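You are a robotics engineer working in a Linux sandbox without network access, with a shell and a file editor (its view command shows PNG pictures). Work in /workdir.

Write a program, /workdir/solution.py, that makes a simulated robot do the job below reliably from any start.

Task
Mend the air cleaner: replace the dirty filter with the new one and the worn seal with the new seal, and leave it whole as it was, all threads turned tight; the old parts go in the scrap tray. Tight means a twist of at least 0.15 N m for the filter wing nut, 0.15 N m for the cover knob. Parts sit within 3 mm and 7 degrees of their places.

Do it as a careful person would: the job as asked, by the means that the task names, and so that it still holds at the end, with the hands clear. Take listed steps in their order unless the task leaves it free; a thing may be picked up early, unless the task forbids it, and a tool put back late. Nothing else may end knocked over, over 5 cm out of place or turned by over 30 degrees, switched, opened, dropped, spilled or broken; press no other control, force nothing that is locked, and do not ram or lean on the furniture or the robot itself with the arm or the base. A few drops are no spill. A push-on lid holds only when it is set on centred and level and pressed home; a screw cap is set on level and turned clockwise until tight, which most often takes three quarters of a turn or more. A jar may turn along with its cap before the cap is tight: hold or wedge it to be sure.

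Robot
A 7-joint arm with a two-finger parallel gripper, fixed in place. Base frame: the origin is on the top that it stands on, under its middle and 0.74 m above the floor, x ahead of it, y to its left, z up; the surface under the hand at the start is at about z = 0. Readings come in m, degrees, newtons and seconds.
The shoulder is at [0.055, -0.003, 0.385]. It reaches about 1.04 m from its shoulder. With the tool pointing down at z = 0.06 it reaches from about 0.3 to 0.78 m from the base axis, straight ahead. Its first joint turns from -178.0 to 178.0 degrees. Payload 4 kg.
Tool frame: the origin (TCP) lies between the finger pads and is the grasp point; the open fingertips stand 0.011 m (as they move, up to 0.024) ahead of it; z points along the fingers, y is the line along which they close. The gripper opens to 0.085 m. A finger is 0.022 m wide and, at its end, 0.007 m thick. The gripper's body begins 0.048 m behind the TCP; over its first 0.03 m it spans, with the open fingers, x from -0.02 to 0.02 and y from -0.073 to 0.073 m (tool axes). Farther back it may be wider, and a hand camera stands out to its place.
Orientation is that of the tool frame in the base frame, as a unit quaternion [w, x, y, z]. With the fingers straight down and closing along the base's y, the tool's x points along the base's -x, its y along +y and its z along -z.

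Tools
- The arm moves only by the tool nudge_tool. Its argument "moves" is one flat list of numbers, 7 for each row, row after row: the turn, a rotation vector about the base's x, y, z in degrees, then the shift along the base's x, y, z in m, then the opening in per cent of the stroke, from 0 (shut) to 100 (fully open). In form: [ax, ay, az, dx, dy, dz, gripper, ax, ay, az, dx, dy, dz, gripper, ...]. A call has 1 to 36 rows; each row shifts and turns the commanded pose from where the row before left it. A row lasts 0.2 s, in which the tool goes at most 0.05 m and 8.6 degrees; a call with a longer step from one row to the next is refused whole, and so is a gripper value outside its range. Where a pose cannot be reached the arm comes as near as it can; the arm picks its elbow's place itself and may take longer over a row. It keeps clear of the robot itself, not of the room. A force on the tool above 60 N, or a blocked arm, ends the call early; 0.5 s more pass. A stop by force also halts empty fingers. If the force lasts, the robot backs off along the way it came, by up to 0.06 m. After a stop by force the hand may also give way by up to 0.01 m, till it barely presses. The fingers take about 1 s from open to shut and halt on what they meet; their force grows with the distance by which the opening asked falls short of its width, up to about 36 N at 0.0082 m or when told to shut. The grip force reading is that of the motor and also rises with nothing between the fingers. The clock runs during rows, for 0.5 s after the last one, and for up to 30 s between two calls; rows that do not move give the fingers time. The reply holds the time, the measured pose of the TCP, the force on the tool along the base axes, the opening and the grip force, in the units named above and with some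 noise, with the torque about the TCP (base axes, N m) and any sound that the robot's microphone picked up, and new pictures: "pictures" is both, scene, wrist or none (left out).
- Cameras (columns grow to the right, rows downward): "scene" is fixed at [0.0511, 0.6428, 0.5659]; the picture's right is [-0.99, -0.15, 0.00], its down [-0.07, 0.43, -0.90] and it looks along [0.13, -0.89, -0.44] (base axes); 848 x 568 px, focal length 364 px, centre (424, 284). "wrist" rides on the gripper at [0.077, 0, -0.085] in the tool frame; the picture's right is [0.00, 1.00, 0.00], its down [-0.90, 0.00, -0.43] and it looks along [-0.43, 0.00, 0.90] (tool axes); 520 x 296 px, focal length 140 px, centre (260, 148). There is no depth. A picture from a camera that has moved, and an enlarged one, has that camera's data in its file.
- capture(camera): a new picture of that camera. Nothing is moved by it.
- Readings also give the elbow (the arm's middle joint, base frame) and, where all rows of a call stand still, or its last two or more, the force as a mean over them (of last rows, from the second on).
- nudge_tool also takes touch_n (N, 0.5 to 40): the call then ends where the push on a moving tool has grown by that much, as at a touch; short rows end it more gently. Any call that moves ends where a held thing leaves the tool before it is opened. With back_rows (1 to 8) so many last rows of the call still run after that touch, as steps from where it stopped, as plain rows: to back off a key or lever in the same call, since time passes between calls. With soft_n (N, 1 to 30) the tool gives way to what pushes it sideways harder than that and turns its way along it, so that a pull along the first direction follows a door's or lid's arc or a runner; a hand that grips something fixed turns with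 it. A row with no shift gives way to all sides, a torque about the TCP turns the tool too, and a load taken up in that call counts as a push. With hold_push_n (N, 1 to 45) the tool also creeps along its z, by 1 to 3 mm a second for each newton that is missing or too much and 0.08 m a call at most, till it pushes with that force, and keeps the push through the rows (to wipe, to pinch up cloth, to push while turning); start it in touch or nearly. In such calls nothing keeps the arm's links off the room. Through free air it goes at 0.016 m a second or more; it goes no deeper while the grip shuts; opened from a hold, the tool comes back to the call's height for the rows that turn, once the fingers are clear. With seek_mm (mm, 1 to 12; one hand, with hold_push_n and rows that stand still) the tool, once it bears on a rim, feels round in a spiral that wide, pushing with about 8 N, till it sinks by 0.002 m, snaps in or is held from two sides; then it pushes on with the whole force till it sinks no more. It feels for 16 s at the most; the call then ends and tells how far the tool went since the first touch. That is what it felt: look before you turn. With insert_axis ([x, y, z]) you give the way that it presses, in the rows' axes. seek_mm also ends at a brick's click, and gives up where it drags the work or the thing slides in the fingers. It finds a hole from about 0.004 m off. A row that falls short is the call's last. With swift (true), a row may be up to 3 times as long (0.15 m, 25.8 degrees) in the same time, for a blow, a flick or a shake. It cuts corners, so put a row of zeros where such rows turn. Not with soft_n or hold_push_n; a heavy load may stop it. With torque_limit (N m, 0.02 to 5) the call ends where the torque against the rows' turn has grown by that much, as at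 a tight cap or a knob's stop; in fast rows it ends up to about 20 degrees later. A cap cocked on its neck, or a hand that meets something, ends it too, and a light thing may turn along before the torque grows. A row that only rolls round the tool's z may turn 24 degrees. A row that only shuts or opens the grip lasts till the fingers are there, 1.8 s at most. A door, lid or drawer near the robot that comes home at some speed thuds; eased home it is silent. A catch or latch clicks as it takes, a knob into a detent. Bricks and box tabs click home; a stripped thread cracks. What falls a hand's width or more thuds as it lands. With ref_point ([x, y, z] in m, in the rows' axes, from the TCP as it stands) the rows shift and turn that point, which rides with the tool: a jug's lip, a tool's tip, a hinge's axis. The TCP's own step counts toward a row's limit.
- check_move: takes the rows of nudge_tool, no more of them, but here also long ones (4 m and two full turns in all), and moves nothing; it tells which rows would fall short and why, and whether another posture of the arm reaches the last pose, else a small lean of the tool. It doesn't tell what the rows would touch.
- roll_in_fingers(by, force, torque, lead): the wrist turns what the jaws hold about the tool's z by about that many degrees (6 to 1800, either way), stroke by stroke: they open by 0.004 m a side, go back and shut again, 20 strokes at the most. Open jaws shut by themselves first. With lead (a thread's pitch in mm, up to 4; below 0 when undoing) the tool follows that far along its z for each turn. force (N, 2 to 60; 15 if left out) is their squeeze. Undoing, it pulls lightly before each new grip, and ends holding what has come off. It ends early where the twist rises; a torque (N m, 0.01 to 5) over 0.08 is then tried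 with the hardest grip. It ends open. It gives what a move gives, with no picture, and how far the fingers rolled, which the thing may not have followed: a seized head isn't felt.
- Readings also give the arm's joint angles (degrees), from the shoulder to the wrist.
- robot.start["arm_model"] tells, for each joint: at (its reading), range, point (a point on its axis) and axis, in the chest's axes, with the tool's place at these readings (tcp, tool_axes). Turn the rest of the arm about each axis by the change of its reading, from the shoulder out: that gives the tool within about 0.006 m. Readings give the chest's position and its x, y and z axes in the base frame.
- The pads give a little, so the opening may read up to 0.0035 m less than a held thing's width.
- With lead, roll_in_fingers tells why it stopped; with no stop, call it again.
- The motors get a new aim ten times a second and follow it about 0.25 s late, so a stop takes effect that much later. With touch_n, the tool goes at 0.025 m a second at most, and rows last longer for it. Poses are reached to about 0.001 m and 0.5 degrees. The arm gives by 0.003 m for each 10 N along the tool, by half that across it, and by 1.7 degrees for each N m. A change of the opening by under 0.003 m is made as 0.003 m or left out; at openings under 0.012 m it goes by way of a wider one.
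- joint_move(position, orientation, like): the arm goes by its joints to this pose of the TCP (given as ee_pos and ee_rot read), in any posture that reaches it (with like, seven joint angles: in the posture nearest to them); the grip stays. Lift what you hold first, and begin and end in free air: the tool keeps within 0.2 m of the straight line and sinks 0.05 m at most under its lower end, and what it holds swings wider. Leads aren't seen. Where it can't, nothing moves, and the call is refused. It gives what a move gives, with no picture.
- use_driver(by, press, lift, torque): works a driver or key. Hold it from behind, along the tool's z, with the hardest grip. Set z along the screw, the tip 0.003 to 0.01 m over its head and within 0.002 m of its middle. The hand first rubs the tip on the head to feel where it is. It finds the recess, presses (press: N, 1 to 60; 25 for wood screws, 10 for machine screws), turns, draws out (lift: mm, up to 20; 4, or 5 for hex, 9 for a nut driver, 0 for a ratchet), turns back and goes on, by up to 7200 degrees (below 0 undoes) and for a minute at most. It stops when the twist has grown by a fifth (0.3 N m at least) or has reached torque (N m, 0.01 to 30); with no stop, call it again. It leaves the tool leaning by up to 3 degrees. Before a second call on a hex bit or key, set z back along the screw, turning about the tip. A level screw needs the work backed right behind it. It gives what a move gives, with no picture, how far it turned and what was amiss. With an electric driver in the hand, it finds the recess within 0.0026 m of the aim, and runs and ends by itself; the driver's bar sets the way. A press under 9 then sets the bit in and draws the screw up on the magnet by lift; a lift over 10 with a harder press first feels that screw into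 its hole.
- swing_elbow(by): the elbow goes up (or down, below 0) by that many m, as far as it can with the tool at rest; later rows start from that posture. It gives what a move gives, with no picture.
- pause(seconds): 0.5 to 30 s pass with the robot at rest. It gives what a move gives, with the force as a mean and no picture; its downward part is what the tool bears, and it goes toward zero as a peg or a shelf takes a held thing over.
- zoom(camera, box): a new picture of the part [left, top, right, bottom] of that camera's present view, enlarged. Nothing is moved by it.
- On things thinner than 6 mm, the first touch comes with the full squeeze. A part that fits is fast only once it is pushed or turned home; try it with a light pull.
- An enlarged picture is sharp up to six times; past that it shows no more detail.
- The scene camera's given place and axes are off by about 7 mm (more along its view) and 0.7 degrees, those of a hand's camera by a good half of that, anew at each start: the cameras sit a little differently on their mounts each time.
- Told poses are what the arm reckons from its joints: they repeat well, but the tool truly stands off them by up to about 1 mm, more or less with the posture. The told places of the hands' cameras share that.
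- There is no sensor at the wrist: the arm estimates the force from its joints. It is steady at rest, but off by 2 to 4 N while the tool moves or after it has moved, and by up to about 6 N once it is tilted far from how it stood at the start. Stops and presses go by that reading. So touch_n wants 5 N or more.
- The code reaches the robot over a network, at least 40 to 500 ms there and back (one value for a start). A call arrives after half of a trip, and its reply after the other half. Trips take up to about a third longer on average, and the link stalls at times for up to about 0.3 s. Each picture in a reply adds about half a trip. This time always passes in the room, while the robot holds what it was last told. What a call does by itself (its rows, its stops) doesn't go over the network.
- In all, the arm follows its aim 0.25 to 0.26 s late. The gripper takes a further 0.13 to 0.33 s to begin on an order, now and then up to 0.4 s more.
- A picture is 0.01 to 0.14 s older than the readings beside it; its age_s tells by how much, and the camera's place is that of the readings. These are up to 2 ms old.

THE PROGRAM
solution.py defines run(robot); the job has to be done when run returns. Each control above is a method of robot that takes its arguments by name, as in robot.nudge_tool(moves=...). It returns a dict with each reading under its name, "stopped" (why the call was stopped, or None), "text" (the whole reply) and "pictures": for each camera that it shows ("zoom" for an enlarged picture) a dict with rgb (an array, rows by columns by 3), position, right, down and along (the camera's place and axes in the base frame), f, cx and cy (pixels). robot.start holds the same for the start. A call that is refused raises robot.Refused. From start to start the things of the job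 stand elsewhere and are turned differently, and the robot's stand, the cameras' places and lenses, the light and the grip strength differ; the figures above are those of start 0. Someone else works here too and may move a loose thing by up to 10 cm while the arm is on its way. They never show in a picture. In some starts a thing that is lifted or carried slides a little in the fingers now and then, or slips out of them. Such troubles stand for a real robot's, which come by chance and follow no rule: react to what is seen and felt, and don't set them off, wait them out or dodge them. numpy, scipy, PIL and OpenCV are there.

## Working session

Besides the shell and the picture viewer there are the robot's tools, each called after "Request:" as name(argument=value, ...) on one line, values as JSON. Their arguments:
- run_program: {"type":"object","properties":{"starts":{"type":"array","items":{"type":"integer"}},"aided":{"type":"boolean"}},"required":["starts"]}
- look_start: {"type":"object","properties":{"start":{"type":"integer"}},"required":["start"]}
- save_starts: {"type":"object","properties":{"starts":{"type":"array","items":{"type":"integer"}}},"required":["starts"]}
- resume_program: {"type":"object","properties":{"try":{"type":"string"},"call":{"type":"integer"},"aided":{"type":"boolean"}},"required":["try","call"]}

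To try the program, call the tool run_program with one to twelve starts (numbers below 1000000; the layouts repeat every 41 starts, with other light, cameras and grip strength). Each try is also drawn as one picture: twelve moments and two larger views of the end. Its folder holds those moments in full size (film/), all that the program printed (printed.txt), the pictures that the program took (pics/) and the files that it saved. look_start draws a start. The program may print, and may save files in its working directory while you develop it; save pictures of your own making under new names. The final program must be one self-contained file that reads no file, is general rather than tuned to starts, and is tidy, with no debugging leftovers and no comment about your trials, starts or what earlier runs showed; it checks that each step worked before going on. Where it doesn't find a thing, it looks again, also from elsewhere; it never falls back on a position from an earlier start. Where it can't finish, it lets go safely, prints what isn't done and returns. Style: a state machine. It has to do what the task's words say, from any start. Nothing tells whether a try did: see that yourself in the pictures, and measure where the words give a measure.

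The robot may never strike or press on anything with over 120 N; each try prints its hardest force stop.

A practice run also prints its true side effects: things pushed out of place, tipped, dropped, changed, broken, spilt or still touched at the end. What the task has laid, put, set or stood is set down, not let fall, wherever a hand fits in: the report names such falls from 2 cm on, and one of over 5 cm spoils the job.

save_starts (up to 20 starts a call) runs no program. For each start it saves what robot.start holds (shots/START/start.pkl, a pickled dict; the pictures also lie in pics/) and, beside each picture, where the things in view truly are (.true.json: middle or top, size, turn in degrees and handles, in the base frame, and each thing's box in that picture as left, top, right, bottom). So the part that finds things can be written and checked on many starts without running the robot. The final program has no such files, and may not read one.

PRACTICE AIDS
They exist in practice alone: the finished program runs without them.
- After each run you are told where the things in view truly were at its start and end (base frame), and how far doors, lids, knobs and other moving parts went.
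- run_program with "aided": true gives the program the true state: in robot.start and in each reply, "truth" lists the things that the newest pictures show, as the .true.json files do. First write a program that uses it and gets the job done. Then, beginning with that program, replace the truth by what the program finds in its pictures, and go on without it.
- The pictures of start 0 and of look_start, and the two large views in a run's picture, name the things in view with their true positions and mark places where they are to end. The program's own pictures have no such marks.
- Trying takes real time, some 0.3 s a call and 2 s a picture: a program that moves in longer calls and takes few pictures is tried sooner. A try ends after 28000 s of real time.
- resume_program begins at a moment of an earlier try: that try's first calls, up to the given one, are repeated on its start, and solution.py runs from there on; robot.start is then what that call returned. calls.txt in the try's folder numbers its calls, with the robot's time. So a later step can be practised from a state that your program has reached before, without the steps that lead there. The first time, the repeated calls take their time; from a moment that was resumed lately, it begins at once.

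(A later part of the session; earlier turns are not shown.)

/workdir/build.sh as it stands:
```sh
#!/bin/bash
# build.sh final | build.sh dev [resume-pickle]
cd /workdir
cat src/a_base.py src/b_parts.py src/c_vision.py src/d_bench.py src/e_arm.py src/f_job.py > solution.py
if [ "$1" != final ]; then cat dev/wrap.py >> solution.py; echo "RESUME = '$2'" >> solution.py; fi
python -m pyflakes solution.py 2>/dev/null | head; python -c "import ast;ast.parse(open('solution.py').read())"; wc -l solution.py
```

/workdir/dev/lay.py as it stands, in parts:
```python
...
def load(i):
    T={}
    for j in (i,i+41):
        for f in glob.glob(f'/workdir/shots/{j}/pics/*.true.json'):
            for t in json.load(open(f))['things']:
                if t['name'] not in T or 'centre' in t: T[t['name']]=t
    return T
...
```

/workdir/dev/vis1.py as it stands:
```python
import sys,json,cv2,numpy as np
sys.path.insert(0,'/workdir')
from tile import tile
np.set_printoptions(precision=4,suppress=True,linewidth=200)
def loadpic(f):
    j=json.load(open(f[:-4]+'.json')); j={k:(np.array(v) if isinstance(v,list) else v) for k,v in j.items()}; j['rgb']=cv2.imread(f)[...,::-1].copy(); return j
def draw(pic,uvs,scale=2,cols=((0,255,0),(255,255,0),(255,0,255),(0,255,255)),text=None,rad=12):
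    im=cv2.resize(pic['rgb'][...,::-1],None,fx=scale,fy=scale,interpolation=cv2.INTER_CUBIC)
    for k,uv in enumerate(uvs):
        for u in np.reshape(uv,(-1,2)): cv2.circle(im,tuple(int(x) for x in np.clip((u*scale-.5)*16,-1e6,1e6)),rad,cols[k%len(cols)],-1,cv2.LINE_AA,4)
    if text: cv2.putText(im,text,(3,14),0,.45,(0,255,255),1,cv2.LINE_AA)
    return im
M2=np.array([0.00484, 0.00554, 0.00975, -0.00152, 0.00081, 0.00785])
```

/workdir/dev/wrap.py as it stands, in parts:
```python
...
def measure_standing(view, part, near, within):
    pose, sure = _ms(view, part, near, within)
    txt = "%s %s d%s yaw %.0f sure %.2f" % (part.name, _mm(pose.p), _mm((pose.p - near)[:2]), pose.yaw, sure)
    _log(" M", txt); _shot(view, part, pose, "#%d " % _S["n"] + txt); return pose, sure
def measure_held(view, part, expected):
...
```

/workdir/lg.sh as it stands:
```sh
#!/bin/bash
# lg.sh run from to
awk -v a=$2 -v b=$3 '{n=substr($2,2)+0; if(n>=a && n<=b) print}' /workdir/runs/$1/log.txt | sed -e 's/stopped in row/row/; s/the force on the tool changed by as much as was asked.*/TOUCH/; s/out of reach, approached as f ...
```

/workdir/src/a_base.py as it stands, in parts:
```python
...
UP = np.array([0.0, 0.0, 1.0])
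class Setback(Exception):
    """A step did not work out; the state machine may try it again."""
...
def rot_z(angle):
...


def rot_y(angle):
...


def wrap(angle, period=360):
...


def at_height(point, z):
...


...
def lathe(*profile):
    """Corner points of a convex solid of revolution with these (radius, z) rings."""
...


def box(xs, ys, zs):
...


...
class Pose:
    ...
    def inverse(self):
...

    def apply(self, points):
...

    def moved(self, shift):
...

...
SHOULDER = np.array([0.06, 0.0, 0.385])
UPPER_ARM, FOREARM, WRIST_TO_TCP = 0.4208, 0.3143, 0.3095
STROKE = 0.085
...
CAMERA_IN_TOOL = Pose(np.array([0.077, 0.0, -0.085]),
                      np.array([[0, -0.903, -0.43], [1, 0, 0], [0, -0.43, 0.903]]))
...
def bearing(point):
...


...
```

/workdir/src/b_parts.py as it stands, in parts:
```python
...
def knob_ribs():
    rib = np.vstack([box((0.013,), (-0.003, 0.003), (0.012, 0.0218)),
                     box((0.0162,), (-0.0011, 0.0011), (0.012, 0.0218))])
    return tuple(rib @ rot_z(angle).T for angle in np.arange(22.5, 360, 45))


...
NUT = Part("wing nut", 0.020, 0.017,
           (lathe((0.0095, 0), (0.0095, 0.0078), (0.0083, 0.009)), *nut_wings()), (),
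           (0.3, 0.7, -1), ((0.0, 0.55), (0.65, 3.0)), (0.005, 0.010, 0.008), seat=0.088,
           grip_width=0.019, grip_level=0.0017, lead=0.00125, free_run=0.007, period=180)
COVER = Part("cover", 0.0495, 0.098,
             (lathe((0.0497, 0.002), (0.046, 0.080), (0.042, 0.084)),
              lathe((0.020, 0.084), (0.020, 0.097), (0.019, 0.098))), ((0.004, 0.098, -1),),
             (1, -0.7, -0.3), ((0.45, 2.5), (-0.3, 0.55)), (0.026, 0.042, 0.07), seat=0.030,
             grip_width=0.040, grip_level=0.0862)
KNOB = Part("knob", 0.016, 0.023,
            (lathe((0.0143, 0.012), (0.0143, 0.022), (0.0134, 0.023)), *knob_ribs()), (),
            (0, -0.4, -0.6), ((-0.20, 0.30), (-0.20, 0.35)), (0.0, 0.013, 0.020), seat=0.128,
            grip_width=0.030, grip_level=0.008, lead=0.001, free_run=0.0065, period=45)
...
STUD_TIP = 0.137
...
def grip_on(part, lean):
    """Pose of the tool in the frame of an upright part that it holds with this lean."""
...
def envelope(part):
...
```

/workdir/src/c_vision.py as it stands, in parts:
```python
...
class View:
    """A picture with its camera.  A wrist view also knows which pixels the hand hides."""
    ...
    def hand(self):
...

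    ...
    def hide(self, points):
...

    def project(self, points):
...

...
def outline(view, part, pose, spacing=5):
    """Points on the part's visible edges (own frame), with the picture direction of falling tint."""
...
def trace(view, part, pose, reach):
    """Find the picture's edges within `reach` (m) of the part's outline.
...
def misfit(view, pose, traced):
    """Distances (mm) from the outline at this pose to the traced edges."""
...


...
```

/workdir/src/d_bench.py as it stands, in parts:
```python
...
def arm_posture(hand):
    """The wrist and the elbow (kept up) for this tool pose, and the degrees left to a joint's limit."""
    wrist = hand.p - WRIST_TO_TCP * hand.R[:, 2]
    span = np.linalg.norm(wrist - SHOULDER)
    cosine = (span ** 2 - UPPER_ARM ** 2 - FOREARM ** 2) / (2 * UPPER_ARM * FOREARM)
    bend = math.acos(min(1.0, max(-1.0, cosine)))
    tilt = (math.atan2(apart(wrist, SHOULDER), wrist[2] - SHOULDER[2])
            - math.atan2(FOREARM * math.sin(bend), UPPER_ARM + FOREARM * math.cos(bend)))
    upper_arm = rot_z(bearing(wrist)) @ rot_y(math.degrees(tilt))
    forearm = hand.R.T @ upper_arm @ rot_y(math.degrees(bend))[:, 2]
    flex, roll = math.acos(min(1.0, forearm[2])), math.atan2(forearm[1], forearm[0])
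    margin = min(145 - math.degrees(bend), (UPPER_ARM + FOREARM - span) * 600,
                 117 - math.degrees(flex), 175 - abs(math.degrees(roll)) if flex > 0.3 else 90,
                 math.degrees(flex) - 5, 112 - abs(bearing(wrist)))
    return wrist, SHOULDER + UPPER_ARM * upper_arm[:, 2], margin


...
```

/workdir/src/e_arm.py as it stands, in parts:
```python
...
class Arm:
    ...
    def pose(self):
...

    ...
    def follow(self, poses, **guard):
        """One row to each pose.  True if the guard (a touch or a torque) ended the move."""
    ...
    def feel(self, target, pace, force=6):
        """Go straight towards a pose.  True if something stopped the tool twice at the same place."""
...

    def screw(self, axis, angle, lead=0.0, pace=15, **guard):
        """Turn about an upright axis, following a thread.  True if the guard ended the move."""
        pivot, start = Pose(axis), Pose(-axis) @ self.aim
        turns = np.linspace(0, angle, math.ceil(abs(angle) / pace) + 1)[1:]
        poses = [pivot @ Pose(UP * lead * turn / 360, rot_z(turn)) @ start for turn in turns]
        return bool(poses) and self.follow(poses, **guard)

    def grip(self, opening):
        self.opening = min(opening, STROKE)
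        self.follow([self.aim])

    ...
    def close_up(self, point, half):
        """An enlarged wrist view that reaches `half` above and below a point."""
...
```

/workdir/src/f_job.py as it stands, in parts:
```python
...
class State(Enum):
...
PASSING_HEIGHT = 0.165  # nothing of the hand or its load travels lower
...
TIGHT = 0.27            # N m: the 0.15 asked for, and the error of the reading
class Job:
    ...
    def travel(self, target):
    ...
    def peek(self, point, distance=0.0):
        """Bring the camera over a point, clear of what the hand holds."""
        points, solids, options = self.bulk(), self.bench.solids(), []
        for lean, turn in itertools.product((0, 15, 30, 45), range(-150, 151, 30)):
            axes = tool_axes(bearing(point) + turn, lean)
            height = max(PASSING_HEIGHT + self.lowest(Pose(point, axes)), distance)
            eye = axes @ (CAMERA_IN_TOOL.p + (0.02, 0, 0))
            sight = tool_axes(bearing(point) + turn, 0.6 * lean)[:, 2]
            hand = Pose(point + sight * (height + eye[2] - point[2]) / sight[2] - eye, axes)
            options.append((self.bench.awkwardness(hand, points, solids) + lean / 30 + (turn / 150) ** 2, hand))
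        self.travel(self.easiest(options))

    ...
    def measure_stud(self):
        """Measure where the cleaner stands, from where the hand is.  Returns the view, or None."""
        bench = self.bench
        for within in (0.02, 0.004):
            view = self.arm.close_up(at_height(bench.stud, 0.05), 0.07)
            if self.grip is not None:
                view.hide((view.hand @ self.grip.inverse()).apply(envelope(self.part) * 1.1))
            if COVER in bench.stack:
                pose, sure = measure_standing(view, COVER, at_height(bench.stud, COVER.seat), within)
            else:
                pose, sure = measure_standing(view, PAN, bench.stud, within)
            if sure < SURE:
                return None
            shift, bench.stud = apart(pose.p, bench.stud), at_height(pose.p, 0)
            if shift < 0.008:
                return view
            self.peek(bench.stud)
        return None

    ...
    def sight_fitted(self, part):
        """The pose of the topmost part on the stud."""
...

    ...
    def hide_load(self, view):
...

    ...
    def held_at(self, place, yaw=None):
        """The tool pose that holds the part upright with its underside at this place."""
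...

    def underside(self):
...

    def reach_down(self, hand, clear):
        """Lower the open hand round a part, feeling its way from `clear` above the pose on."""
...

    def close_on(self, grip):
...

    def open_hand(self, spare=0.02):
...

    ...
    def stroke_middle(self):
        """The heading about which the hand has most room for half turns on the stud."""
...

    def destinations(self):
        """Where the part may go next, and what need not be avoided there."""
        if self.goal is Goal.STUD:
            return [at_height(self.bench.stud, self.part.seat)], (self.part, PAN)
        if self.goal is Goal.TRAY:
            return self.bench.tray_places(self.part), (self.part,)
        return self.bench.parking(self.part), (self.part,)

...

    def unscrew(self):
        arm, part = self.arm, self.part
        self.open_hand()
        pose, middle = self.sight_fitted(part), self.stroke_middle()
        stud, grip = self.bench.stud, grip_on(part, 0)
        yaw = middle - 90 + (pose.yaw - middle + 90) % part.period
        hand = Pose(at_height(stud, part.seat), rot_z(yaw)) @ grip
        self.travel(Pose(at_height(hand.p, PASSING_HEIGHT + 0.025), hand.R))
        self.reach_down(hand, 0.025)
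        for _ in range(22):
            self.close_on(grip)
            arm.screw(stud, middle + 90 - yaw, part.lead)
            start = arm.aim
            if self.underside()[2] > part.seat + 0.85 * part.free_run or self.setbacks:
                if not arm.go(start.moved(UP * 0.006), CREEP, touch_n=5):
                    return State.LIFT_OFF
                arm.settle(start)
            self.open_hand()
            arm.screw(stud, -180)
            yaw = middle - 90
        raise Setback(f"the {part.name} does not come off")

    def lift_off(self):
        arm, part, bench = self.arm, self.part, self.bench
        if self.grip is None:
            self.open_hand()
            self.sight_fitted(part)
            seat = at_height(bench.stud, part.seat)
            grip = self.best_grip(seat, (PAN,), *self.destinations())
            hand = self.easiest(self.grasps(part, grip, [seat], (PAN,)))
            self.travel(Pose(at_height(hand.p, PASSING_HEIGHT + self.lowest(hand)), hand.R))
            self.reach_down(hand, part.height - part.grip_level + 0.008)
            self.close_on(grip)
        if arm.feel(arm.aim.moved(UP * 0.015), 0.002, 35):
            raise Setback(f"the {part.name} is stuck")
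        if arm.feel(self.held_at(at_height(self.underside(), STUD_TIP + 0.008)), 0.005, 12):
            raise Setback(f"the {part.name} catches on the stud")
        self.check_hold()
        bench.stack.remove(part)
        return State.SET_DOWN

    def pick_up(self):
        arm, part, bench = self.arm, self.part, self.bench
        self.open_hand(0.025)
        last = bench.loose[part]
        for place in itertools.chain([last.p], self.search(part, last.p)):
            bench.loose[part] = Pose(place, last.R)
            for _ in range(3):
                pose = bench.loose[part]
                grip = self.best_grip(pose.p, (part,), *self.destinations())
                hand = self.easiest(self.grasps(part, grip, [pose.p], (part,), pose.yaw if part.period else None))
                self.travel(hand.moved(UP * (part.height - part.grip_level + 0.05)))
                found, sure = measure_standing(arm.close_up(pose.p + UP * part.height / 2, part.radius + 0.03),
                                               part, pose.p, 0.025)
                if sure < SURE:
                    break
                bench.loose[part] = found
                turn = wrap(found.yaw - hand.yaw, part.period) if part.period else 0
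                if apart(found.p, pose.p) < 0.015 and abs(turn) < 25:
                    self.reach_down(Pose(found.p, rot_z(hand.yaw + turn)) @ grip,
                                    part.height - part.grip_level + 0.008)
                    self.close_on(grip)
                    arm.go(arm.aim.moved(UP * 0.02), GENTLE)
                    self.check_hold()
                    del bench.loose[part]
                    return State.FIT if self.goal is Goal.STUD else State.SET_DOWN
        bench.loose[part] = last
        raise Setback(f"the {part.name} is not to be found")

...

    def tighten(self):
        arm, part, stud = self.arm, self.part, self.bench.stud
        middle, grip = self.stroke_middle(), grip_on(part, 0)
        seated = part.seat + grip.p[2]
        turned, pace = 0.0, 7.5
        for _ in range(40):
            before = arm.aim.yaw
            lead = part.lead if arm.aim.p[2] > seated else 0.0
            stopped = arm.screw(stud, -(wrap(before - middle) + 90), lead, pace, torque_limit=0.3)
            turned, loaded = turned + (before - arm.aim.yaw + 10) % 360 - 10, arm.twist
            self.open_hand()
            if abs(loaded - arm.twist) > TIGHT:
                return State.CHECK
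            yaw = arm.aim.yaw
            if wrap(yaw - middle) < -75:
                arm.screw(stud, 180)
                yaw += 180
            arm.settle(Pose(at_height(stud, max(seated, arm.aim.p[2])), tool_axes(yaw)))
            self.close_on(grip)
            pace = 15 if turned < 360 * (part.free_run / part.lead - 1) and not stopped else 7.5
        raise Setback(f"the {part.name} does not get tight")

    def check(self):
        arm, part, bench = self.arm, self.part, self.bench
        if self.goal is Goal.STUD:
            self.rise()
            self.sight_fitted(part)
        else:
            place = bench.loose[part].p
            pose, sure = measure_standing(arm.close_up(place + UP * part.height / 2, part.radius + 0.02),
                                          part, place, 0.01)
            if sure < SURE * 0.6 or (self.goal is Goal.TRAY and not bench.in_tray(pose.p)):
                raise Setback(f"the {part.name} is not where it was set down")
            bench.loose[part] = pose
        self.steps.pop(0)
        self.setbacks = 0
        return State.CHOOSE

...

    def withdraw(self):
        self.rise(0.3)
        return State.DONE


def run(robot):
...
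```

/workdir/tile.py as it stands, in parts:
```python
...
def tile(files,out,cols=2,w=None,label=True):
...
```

```bash
cd /workdir && ls runs/023_start2/*.jpg runs/023_start2/pics | tr '\n' ' '; ./lg.sh 023_start2 186 204; python tile.py view/a.jpg 3 560 runs/023_start2/m0{094,104,111,125,145}*.jpg
```

```text
runs/023_start2/m0030_0.jpg runs/023_start2/m0030_1.jpg runs/023_start2/m0094_2.jpg runs/023_start2/m0104_3.jpg runs/023_start2/m0111_4.jpg runs/023_start2/m0116_5.jpg runs/023_start2/m0116_6.jpg runs/023_start2/m0125_7.jpg runs/023_start2/m0133_8.jpg runs/023_start2/m0139_9.jpg runs/023_start2/m0145_0.jpg runs/023_start2/m0145_1.jpg  runs/023_start2/pics: 000_scene.json 000_scene.png 000_wrist.json 000_wrist.png 005_wrist.json 005_wrist.png 006_scene.json 006_scene.png 009_wrist.json 009_wrist.png 013_wrist.json 013_wrist.png 017_wrist.json 017_wrist.png 019_wrist.json 019_wrist.png 023_zoom.json 023_zoom.png 025_zoom.json 025_zoom.png 028_zoom.json 028_zoom.png 032_zoom.json 032_zoom.png 037_zoom.json 037_zoom.png 119_zoom.json 119_zoom.png 125_wrist.json 125_wrist.png 130_zoom.json 130_zoom.png 138_zoom.json 138_zoom.png 144_zoom.json 144_zoom.png 154_zoom.json 154_zoom.png 159_wrist.json 159_wrist.png 163_zoom.json 163_zoom.png 170_zoom.json 170_zoom.png 176_zoom.json 176_zoom.png  354.9 #186 . nudge 12 [502.2 -224.3 119.7] yaw 63.5 lean 0.5 F [1.2, 4.8, 3.4] T -0.08 w 17.3 j3,7 -24 68 
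 356.5 #187 . nudge 1 [500.7 -227.1 120.0] yaw 62.9 lean 0.0 F [-0.9, -0.2, 2.4] T -0.2 w 49.0 j3,7 -23 67 
 359.5 #188 . nudge 12 [500.2 -226.2 119.6] yaw -117.1 lean -0.0 F [-0.1, -1.6, 2.5] T 0.0 w 49.0 j3,7 24 -66 
 361.1 #189 . nudge 1 [501.0 -226.5 119.7] yaw -117.1 lean -0.0 F [-0.7, 1.1, 2.3] T -0.01 w 17.3 j3,7 24 -67 
 364.2 #190 . nudge 12 [501.6 -225.1 120.3] yaw 63.3 lean 0.5 F [2.1, 2.4, 1.7] T -0.21 w 17.3 j3,7 -24 68 
 365.7 #191 . nudge 9 {'tn': 5} [501.6 -225.1 120.3] yaw 63.2 lean 0.5 F [1.6, 1.7, 1.8] T -0.16 w 17.3 j3,7 -24 68 row 5: TOUCH
 366.9 #192 . nudge 3 [501.7 -225.1 120.3] yaw 63.1 lean 0.4 F [2.9, 3.8, 2.4] T -0.17 w 17.3 j3,7 -23 67 
 368.0 #193 . nudge 3 [501.7 -225.0 120.3] yaw 62.9 lean -0.1 F [4.5, 6.4, -0.2] T -0.17 w 17.3 j3,7 -23 67 
 369.8 #194 . nudge 1 [501.7 -225.0 120.3] yaw 63.0 lean -0.1 F [0.6, -0.3, 0.2] T -0.17 w 49.0 j3,7 -23 67 
 372.8 #195 . nudge 12 [499.6 -229.5 121.3] yaw -117.9 lean -1.0 F [1.6, 0.4, 1.9] T -0.11 w 49.0 j3,7 24 -65 
 374.9 #196 . nudge 1 [499.9 -228.7 121.2] yaw -117.3 lean -1.0 F [0.5, 2.3, 2.3] T -0.06 w 17.3 j3,7 24 -65 
 377.9 #197 . nudge 12 [501.9 -223.8 121.7] yaw 62.8 lean -0.1 F [1.8, 9.1, 3.6] T -0.11 w 17.3 j3,7 -21 69 
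 379.5 #198 . nudge 9 {'tn': 5} [501.0 -225.9 122.0] yaw 62.7 lean -0.1 F [-1.5, -2.0, 2.0] T -0.09 w 17.3 j3,7 -21 69 row 5: TOUCH
 380.7 #199 . nudge 3 [501.0 -225.9 122.0] yaw 62.7 lean -0.2 F [-2.7, -2.8, 4.1] T -0.1 w 17.3 j3,7 -21 69 
 381.9 #200 . nudge 3 [501.0 -225.8 122.0] yaw 63.2 lean -0.2 F [-2.0, -2.8, 4.1] T -0.11 w 17.3 j3,7 -21 69 
 383.6 #201 . nudge 1 [502.4 -225.2 120.9] yaw 63.2 lean 0.0 F [1.1, -1.5, 3.7] T -0.04 w 49.0 j3,7 -21 70 
 386.6 #202 . nudge 12 [501.6 -225.8 121.0] yaw -117.1 lean 0.0 F [-1.4, 0.3, 2.5] T -0.09 w 49.0 j3,7 27 -64 
 388.2 #203 . nudge 1 [501.2 -225.3 121.0] yaw -117.1 lean -0.0 F [-2.8, 1.8, 3.4] T -0.07 w 17.3 j3,7 27 -64 
 391.2 #204 . nudge 12 [499.0 -231.2 121.3] yaw 63.2 lean -0.5 F [-5.4, -3.8, 1.1] T -0.16 w 17.3 j3,7 -20 70 
```

View /workdir/view/a.jpg

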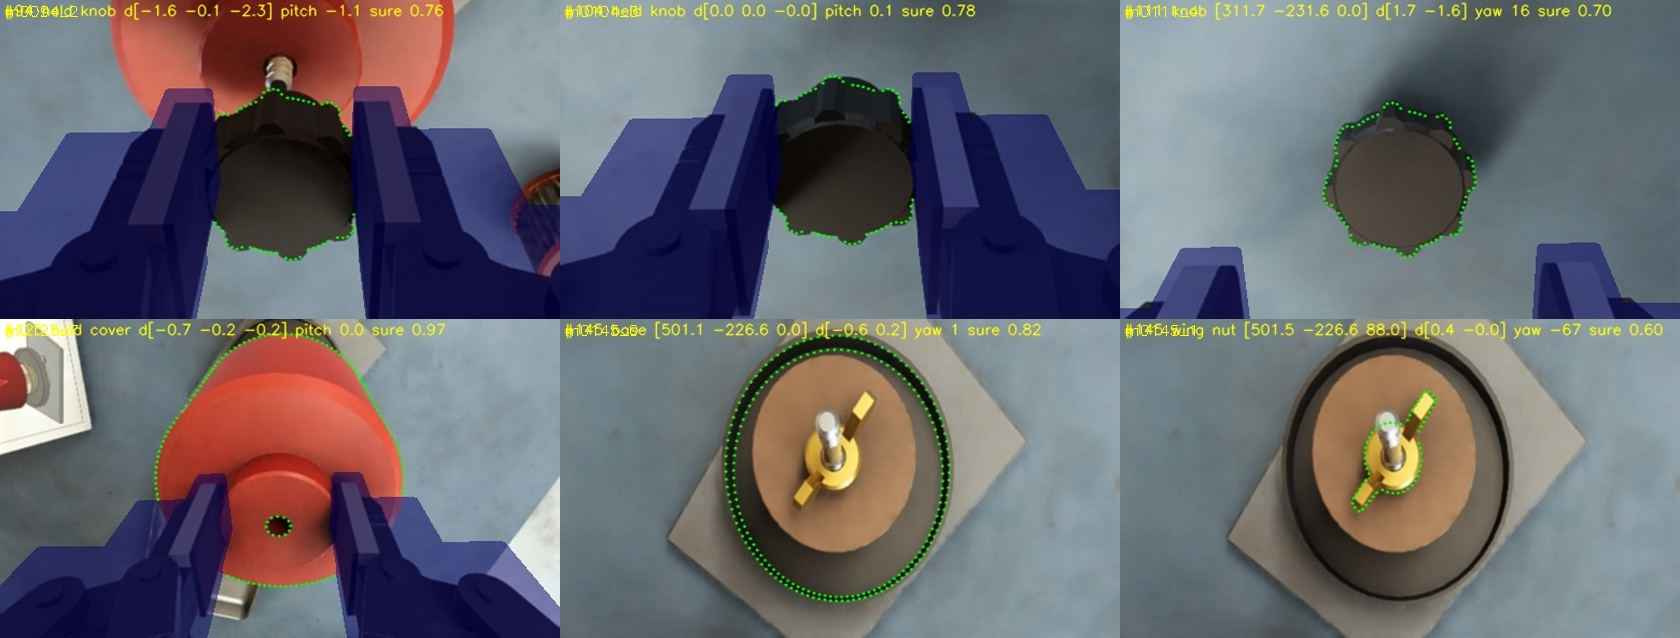

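```bash
cd /workdir && cat > dev/t_knob.py <<'E'
import sys,time,pickle,glob; sys.path.insert(0,'dev')
from vis1 import *
exec(''.join(open(f'src/{n}.py').read() for n in ('a_base','b_parts','c_vision')))
P='runs/023_start2/pics/%s_zoom.png'; ims=[]
for n,box_ in (('028',(170,40,350,200)),('032',(170,40,350,200)),('119',(170,50,350,250)),('130',(170,50,350,250)),('138',(170,70,350,250))):
    im=cv2.imread(P%n)[box_[1]:box_[3],box_[0]:box_[2]]; im=(255*(im/255.)**.5).astype(np.uint8); ims.append(cv2.resize(im,(540,int(540*im.shape[0]/im.shape[1])),interpolation=cv2.INTER_CUBIC))
p=loadpic('runs/023_start2/pics/006_scene.png'); v=View(p); u=v.project(np.array([.502,-.225,.135])).astype(int); im=p['rgb'][u[1]-20:u[1]+20,u[0]-20:u[0]+20,::-1]; ims.append(cv2.resize((255*(im/255.)**.5).astype(np.uint8),(540,540),interpolation=cv2.INTER_CUBIC))
tile(ims,'view/a.jpg',3)
E
python dev/t_knob.py
```

```text
(no output)
```

View /workdir/view/a.jpg

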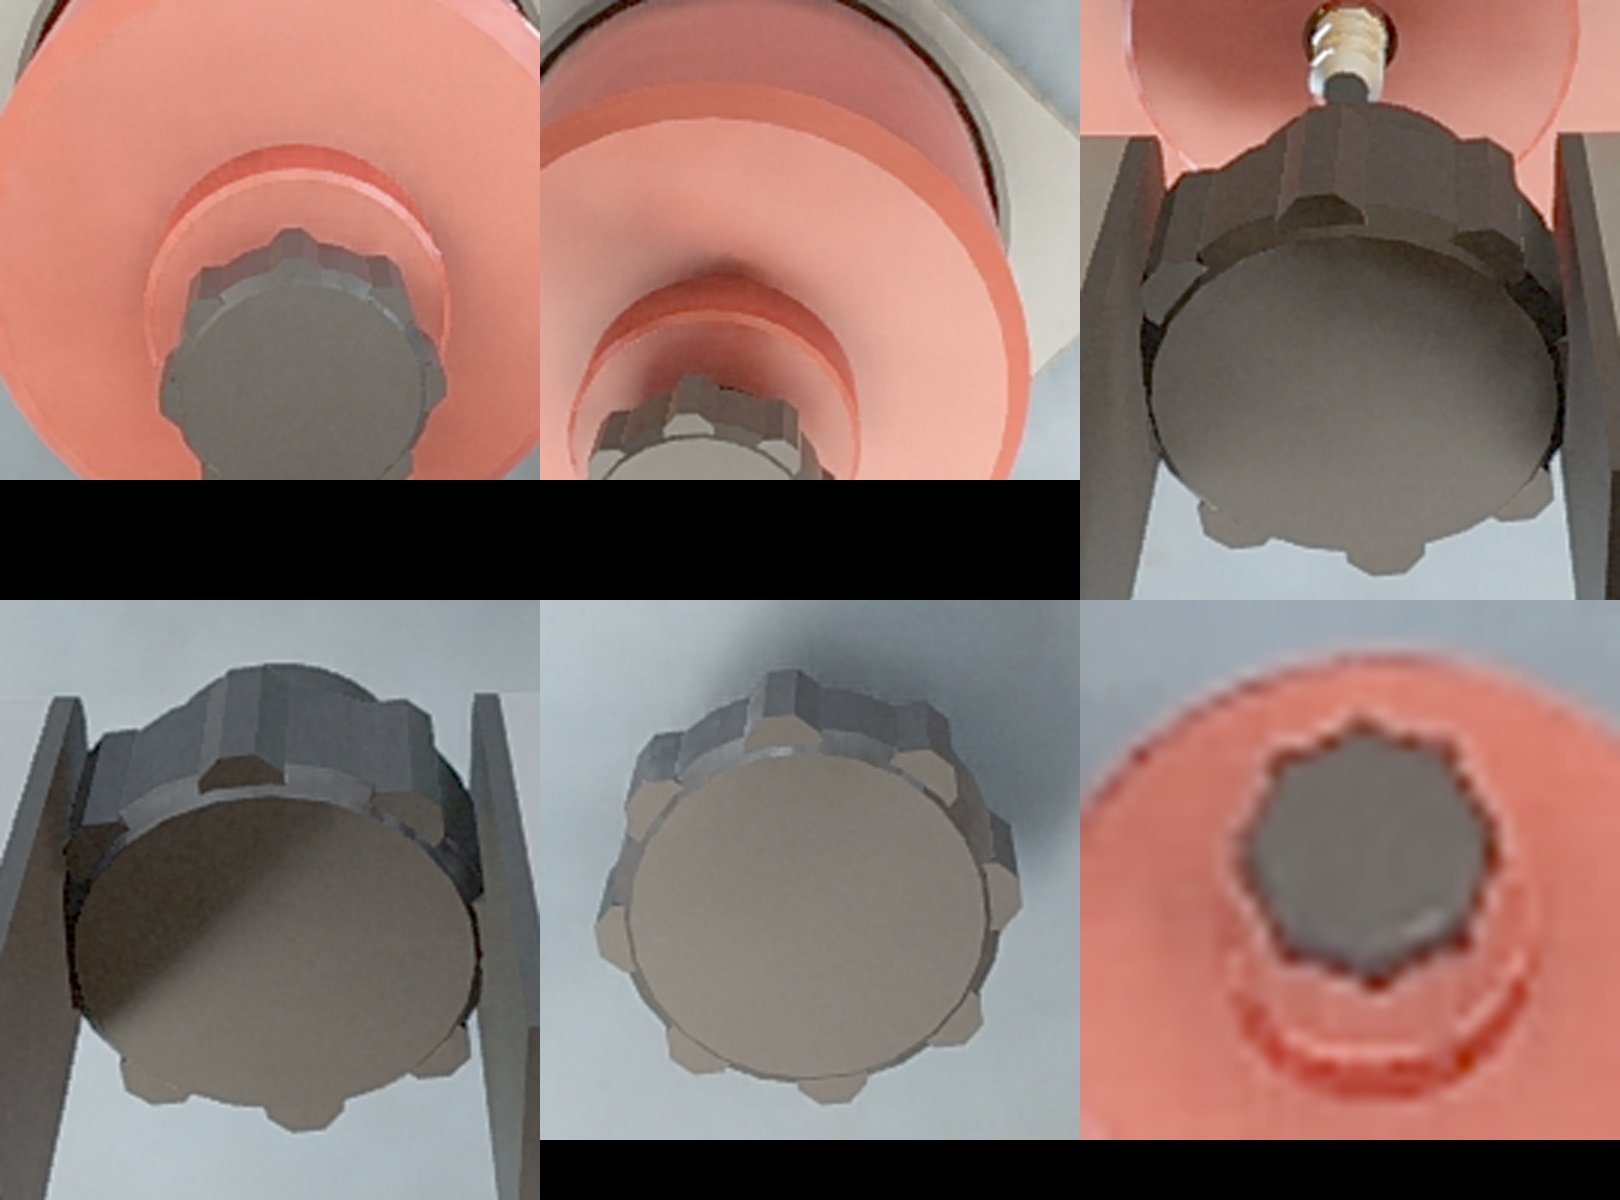

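```bash
cd /workdir && cat > dev/t_knob.py <<'E'
import sys,time,pickle,glob,dataclasses; sys.path.insert(0,'dev')
from vis1 import *
exec(''.join(open(f'src/{n}.py').read() for n in ('a_base','b_parts','c_vision')))
P='runs/023_start2/pics/%s_zoom.png'
M=pickle.load(open('runs/023_start2/state00.pkl','rb'))['mount']; print(M)
def model(s):
    rb,zl,rr,zr0,zr1,rh,hw=s*1e-3
    rib=np.vstack([box((0.013,),(-.003,.003),(zr0,zr1)),box((rr,),(-hw,hw),(zr0,zr1))])
    return dataclasses.replace(KNOB,tint=(-.5,-.25,-.25),pieces=(lathe((rh,0),(rh,zl)),lathe((rb,zl),(rb,.022),(rb-.0009,.023)),*(rib@rot_z(a).T for a in np.arange(22.5,360,45))))
s=np.array([14.3,9,16.2,10,21.8,11,1.1])
c=np.array([.5018,-.2263,.128])
items=[(n,.085,c) for n in ('023','025','028','032')]+[('037',.05,c),('138',.044,np.array([.311,-.2315,0]))]
for it in range(4):
    K=model(s); V=[];T=[];Q=[]
    for n,w,near in items:
        v=View(loadpic(P%n),M,w); pose,sure=measure_standing(v,K,near,.003); V.append(v);Q.append(pose)
        if it in(0,3): print(n,(pose.p*1e3).round(1),round(pose.yaw),round(sure,2))
    for n in ('119','130'):
        v=View(loadpic(P%n),M,.0295); e=grip_on(KNOB,0).inverse(); h,sure=measure_held(v,K,e); V.append(v);Q.append(v.hand@h)
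        if it in(0,3): print(n,((h.p-e.p)*1e3).round(1),round(sure,2))
    def cost(s):
        K=model(s); tot=0
        for v,q in zip(V,Q):
            best=None
            t=trace(v,K,q,.0015)
            r=least_squares(lambda x: misfit(v,Pose(q.p+np.r_[x[:2]*1e-3,0],q.R@rot_z(x[2])),t),np.zeros(3),loss='cauchy',f_scale=.25,max_nfev=6)
            tot+=r.cost/t[3].sum()
        return tot
    for k in range(7):
        c0=[(cost(s+np.eye(7)[k]*d),d) for d in np.array([-2,-1,0,1,2])*(.15 if k in(0,2,6) else .4)]; s[k]+=min(c0)[1]
    print(s.round(2),min(c0)[0])
K=model(s); ims=[]
for v,q,n in zip(V,Q,[i[0] for i in items]+['119','130']):
    ims.append(draw(loadpic(P%n),[v.project(q.apply(outline(v,K,q)[0]))],1.07))
tile(ims,'view/a.jpg',3)
E
python dev/t_knob.py
```

```text
[ 0.0049  0.0053  0.0101 -0.0032  0.0003  0.0115]
023 [ 501.4 -226.3  128. ] 0 0.84
025 [ 502.1 -226.7  128. ] 1 0.61
028 [ 501.9 -225.9  128. ] 0 0.92
032 [ 501.4 -226.6  128. ] -1 0.95
037 [ 502.  -226.8  128. ] -1 0.6
138 [ 311.7 -231.6    0. ] 16 0.91
119 [-4.4 -0.1 -0.2] 0.84
130 [-4.4 -0.   0.1] 0.89
[14.45  9.   16.35 10.   21.8  11.    1.25] 0.11288916579567407
[14.6   9.4  16.35 10.4  21.8  11.    1.4 ] 0.09112063389504108
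[14.6   9.4  16.35 10.4  21.8  11.    1.4 ] 0.09287449062533618
023 [ 501.6 -226.2  128. ] 0 0.84
025 [ 502.  -226.4  128. ] 0 0.84
028 [ 501.9 -225.9  128. ] 0 0.9
032 [ 501.5 -226.6  128. ] -1 0.93
037 [ 501.9 -226.5  128. ] 0 0.88
138 [ 311.7 -231.6    0. ] 16 0.98
119 [-4.8 -0.2  0.7] 0.86
130 [-5.  -0.1  0.9] 0.91
[14.6   9.4  16.35 10.4  21.8  11.    1.4 ] 0.09287449062533618
```

View /workdir/view/a.jpg

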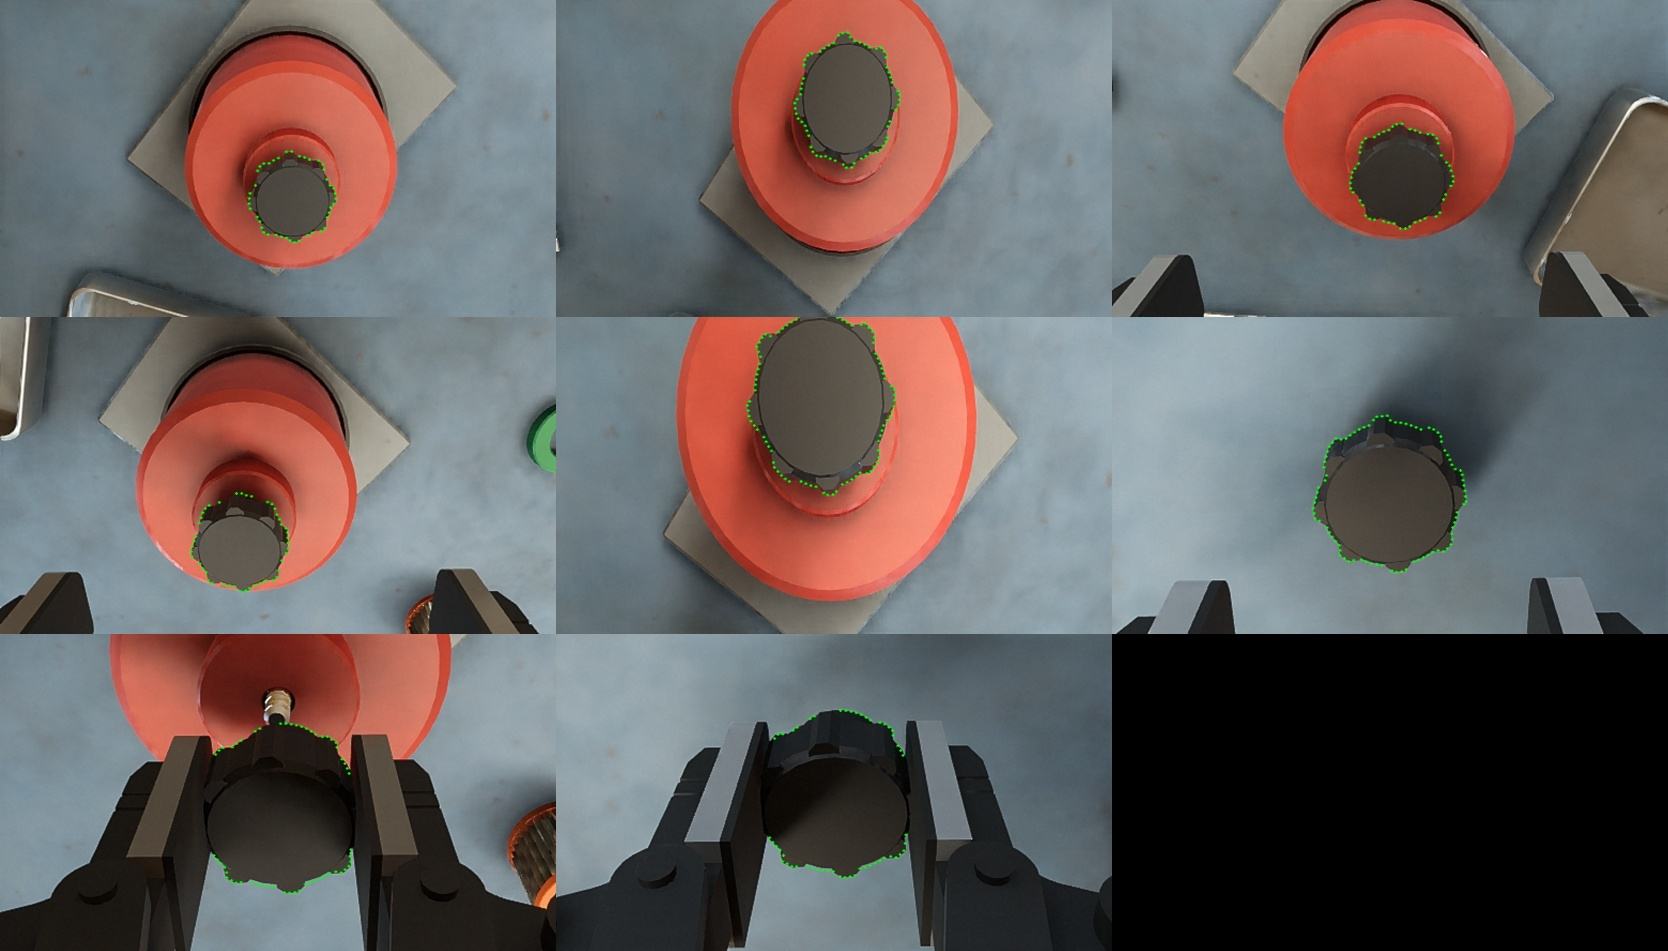

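```bash
cd /workdir && python - <<'E'
b=open('src/b_parts.py').read()
b=b.replace('''    rib = np.vstack([box((0.013,), (-0.003, 0.003), (0.012, 0.0218)),
                     box((0.0162,), (-0.0011, 0.0011), (0.012, 0.0218))])''','''    rib = np.vstack([box((0.013,), (-0.003, 0.003), (0.0102, 0.0218)),
                     box((0.0163,), (-0.0013, 0.0013), (0.0102, 0.0218))])''')
b=b.replace('''            (lathe((0.0143, 0.012), (0.0143, 0.022), (0.0134, 0.023)), *knob_ribs()), (),
            (0, -0.4, -0.6),''','''            (lathe((0.011, 0), (0.011, 0.0093)), lathe((0.0146, 0.0093), (0.0146, 0.022), (0.0137, 0.023)),
             *knob_ribs()), (),
            (-0.5, -0.25, -0.25),''')
open('src/b_parts.py','w').write(b)

d=open('src/d_bench.py').read()
i=d.index("    forearm = hand.R.T @ upper_arm"); j=d.index("    return wrist, SHOULDER +")
d=d[:i]+'''    forearm = upper_arm @ rot_y(math.degrees(bend))[:, 2]
    flex = math.acos(min(1.0, forearm @ hand.R[:, 2]))
    margin = min(145 - math.degrees(bend), 117 - math.degrees(flex), 112 - abs(bearing(wrist)),
                 (UPPER_ARM + FOREARM - span) * 600)
'''+d[j:]
open('src/d_bench.py','w').write(d)

e=open('src/e_arm.py').read()
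i=e.index("    def screw("); j=e.index("    def grip(")
e=e[:i]+e[j:]
open('src/e_arm.py','w').write(e)

f=open('src/f_job.py').read()
f=f.replace("eye = axes @ (CAMERA_IN_TOOL.p + (0.02, 0, 0))","eye = axes @ (CAMERA_IN_TOOL.p + (0.012 if self.grip and self.part is COVER else -0.01, 0, 0))")
f=f.replace('''            view = self.arm.close_up(at_height(bench.stud, 0.05), 0.07)
            if self.grip is not None:
                view.hide((view.hand @ self.grip.inverse()).apply(envelope(self.part) * 1.1))
''','''            view = self.hide_load(self.arm.close_up(at_height(bench.stud, 0.06), 0.07))
''')
i=f.index("    def unscrew("); j=f.index("    def lift_off(")
f=f[:i]+'''    def unscrew(self):
        arm, part, grip = self.arm, self.part, grip_on(self.part, 0)
        self.open_hand()
        pose, middle = self.sight_fitted(part), self.stroke_middle()
        level, stroke = part.seat, (middle + 90 - pose.yaw) % 180 if part is NUT else 180
        hand = Pose(at_height(self.bench.stud, level), rot_z(middle + 90 - stroke)) @ grip
        self.travel(Pose(at_height(hand.p, PASSING_HEIGHT + 0.025), hand.R))
        self.reach_down(hand, 0.025)
        for _ in range(22):
            self.close_on(grip)
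            before, rise = arm.pose.p[2], part.lead * stroke / 360
            self.wind(stroke, level, level + rise, pull=0.003)
            if arm.pose.p[2] > before + rise + 0.0018:
                return State.LIFT_OFF
            self.open_hand()
            level, stroke = level + rise, 180
            self.wind(-stroke, level, level)
        raise Setback(f"the {part.name} does not come off")

'''+f[j:]
f=f.replace('''    def destinations(self):''','''    def wind(self, angle, start, end, pace=15, pull=0.0, **guard):
        """Roll the hand about the stud while the part's underside goes from one height to another.

        A gripped part draws the hand towards the stud's true axis, which the next stroke then uses.
        """
        arm, bench, grip = self.arm, self.bench, self.grip or grip_on(self.part, 0)
        poses = [Pose(at_height(bench.stud, start + share * (end - start)), rot_z(arm.aim.yaw + share * angle)) @ grip
                 for share in np.linspace(0, 1, math.ceil(abs(angle) / pace) + 1)]
        if pull:
            poses += [poses[-1].moved(UP * pull * share) for share in (0.4, 0.8, 1)]
        stopped = arm.follow(poses, **guard)
        if self.grip and not stopped:
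            bench.stud = bench.stud + 0.4 * at_height(arm.pose.p - arm.aim.p, 0)
        return stopped

    def destinations(self):''')
f=f.replace('''        if arm.feel(arm.aim.moved(UP * 0.015), 0.002, 35):
            raise Setback(f"the {part.name} is stuck")
        if arm.feel(self.held_at(at_height(self.underside(), STUD_TIP + 0.008)), 0.005, 12):
            raise Setback(f"the {part.name} catches on the stud")
''','''        if arm.feel(self.held_at(at_height(bench.stud, self.underside()[2] + 0.008)), 0.002, 8):
            raise Setback(f"the {part.name} is stuck")
        if arm.feel(self.held_at(at_height(bench.stud, PASSING_HEIGHT)), 0.005, 10):
            raise Setback(f"the {part.name} catches on the stud")
''')
f=f.replace("pose.yaw if part.period else None))","pose.yaw if part is NUT else None))").replace("turn = wrap(found.yaw - hand.yaw, part.period) if part.period else 0","turn = wrap(found.yaw - hand.yaw, 180) if part is NUT else 0")
i=f.index("    def tighten("); j=f.index("    def check(")
f=f[:i]+'''    def tighten(self):
        arm, part, middle = self.arm, self.part, self.stroke_middle()
        level, turned, pace = self.underside()[2] - 0.001, 0.0, 7.5
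        for _ in range(40):
            before = wrap(arm.aim.yaw - middle)
            end = max(part.seat, level - part.lead * (before + 90) / 360)
            stopped = self.wind(-before - 90, level, end, pace, torque_limit=0.3)
            after, loaded = wrap(arm.aim.yaw - middle), arm.twist
            level, turned = max(part.seat, level - part.lead * (before - after) / 360), turned + before - after
            self.open_hand()
            if abs(loaded - arm.twist) > TIGHT:
                return State.CHECK
            self.wind(180 if after < -75 else 0, level, level)
            self.close_on(grip_on(part, 0))
            pace = 15 if turned < 360 * (part.free_run / part.lead - 1) and not stopped else 7.5
        raise Setback(f"the {part.name} does not get tight")

'''+f[j:]
f=f.replace('''    def withdraw(self):
''','''    def withdraw(self):
        self.grip = None
        if self.steps:
            self.arm.grip(STROKE)
''')
open('src/f_job.py','w').write(f)
E
./build.sh dev
```

```text
1513 solution.py
```

Request:
run_program(starts=[2,5,15])

```text
start 2: the program ran to its end; ended at 437 s after 214 calls; force stops 0; side effects: none; picture: runs/024_start2/film.png
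truly, at the start (base frame, m): air cleaner base middle [0.502, -0.225, 0.069], turned -67.0 degrees; new seal middle [0.677, -0.317, 0.005], turned -108.0 degrees; new filter middle [0.561, -0.43, 0.024], turned -93.0 degrees; air cleaner cover middle [0.502, -0.225, 0.079], turned -67.0 degrees; cover knob middle [0.502, -0.225, 0.139], turned -67.0 degrees; scrap tray top [0.361, -0.05, 0.004], turned -45.0 degrees
truly, at the end (base frame, m): air cleaner base middle [0.502, -0.226, 0.069], turned -67.0 degrees; new seal middle [0.677, -0.317, 0.005], turned -108.0 degrees; new filter middle [0.561, -0.43, 0.024], turned -93.0 degrees; air cleaner cover middle [0.28, -0.271, 0.049], turned -91.0 degrees; filter wing nut middle [0.482, 0.071, 0.009], turned 32.0 degrees; cover knob middle [0.391, -0.381, 0.012], turned -2.0 degrees; dirty filter middle [0.502, -0.226, 0.064], turned -67.0 degrees; scrap tray top [0.361, -0.05, 0.004], turned -45.0 degrees; scrap tray middle [0.361, -0.05, 0.015], turned -45.0 degrees; air cleaner leaflet middle [0.773, -0.054, 0.133], turned -33.0 degrees
SETBACK t432 #212 check the wing nut is not where it was set down
Not done: the wing nut is not set aside.
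Not done: the dirty filter is not put in the scrap tray.
Not done: the worn seal is not put in the scrap tray.
Not done: the new seal is not fitted.
Not done: the new filter is not fitted.
Not done: the wing nut is not fitted.
Not done: the cover is not fitted.
Not done: the knob is not fitted.
Stopped by: no recovery

start 5: the program ran to its end; ended at 468 s after 202 calls; force stops 0; side effects: none; picture: runs/024_start5/film.png
truly, at the start (base frame, m): air cleaner base middle [0.544, -0.29, 0.069], turned -39.0 degrees; new seal middle [0.444, -0.429, 0.005], turned -160.0 degrees; new filter middle [0.585, -0.565, 0.024], turned 162.0 degrees; air cleaner cover middle [0.544, -0.29, 0.079], turned -39.0 degrees; cover knob middle [0.544, -0.29, 0.139], turned -39.0 degrees; scrap tray top [0.361, -0.12, 0.004], turned -45.0 degrees; air cleaner leaflet middle [0.718, -0.111, 0.133], turned -65.0 degrees; scrap tray middle [0.361, -0.12, 0.015], turned -45.0 degrees
truly, at the end (base frame, m): air cleaner base middle [0.544, -0.29, 0.069], turned -39.0 degrees; new seal middle [0.444, -0.429, 0.005], turned -160.0 degrees; new filter middle [0.585, -0.565, 0.024], turned 162.0 degrees; air cleaner cover middle [0.199, -0.3, 0.049], turned -69.0 degrees; filter wing nut middle [0.544, -0.29, 0.104], turned 35.0 degrees; cover knob middle [0.36, -0.342, 0.012], turned 28.0 degrees; dirty filter middle [0.544, -0.29, 0.064], turned -39.0 degrees; scrap tray top [0.361, -0.12, 0.004], turned -45.0 degrees; air cleaner leaflet middle [0.718, -0.111, 0.133], turned -65.0 degrees; scrap tray middle [0.361, -0.12, 0.015], turned -45.0 degrees
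SETBACK t463 #200 lift_off stopped in row 14: the held thing left the tool; the commanded pose is now the measured one
Not done: the wing nut is not set aside.
Not done: the dirty filter is not put in the scrap tray.
Not done: the worn seal is not put in the scrap tray.
Not done: the new seal is not fitted.
Not done: the new filter is not fitted.
Not done: the wing nut is not fitted.
Not done: the cover is not fitted.
Not done: the knob is not fitted.
Stopped by: no recovery

start 15: the program ran to its end; ended at 526 s after 260 calls; force stops 0; side effects: none; picture: runs/024_start15/film.png
truly, at the start (base frame, m): air cleaner base middle [0.461, 0.2, 0.069], turned -7.0 degrees; new seal middle [0.737, 0.039, 0.005], turned 6.0 degrees; new filter middle [0.705, 0.166, 0.024], turned -125.0 degrees; air cleaner cover middle [0.461, 0.2, 0.079], turned -7.0 degrees; cover knob middle [0.461, 0.2, 0.139], turned -7.0 degrees; scrap tray top [0.19, 0.22, 0.004], turned 0.0 degrees; air cleaner leaflet middle [0.382, 0.487, 0.133], turned -18.0 degrees; scrap tray middle [0.19, 0.22, 0.015], turned 0.0 degrees
truly, at the end (base frame, m): air cleaner base middle [0.461, 0.2, 0.069], turned -7.0 degrees; new seal middle [0.737, 0.039, 0.005], turned 6.0 degrees; new filter middle [0.705, 0.166, 0.024], turned -125.0 degrees; air cleaner cover middle [0.02, 0.459, 0.049], turned 61.0 degrees; filter wing nut middle [0.6, 0.061, 0.009], turned -16.0 degrees; cover knob middle [0.481, 0.011, 0.012], turned 59.0 degrees; dirty filter middle [0.238, 0.223, 0.028], turned -42.0 degrees; worn seal middle [0.461, 0.2, 0.035], turned -7.0 degrees; scrap tray top [0.19, 0.22, 0.004], turned 0.0 degrees; air cleaner leaflet middle [0.382, 0.487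, 0.133], turned -18.0 degrees; scrap tray middle [0.19, 0.22, 0.015], turned 0.0 degrees
SETBACK t520 #258 lift_off the worn seal is stuck
Not done: the worn seal is not put in the scrap tray.
Not done: the new seal is not fitted.
Not done: the new filter is not fitted.
Not done: the wing nut is not fitted.
Not done: the cover is not fitted.
Not done: the knob is not fitted.
Stopped by: no recovery
```

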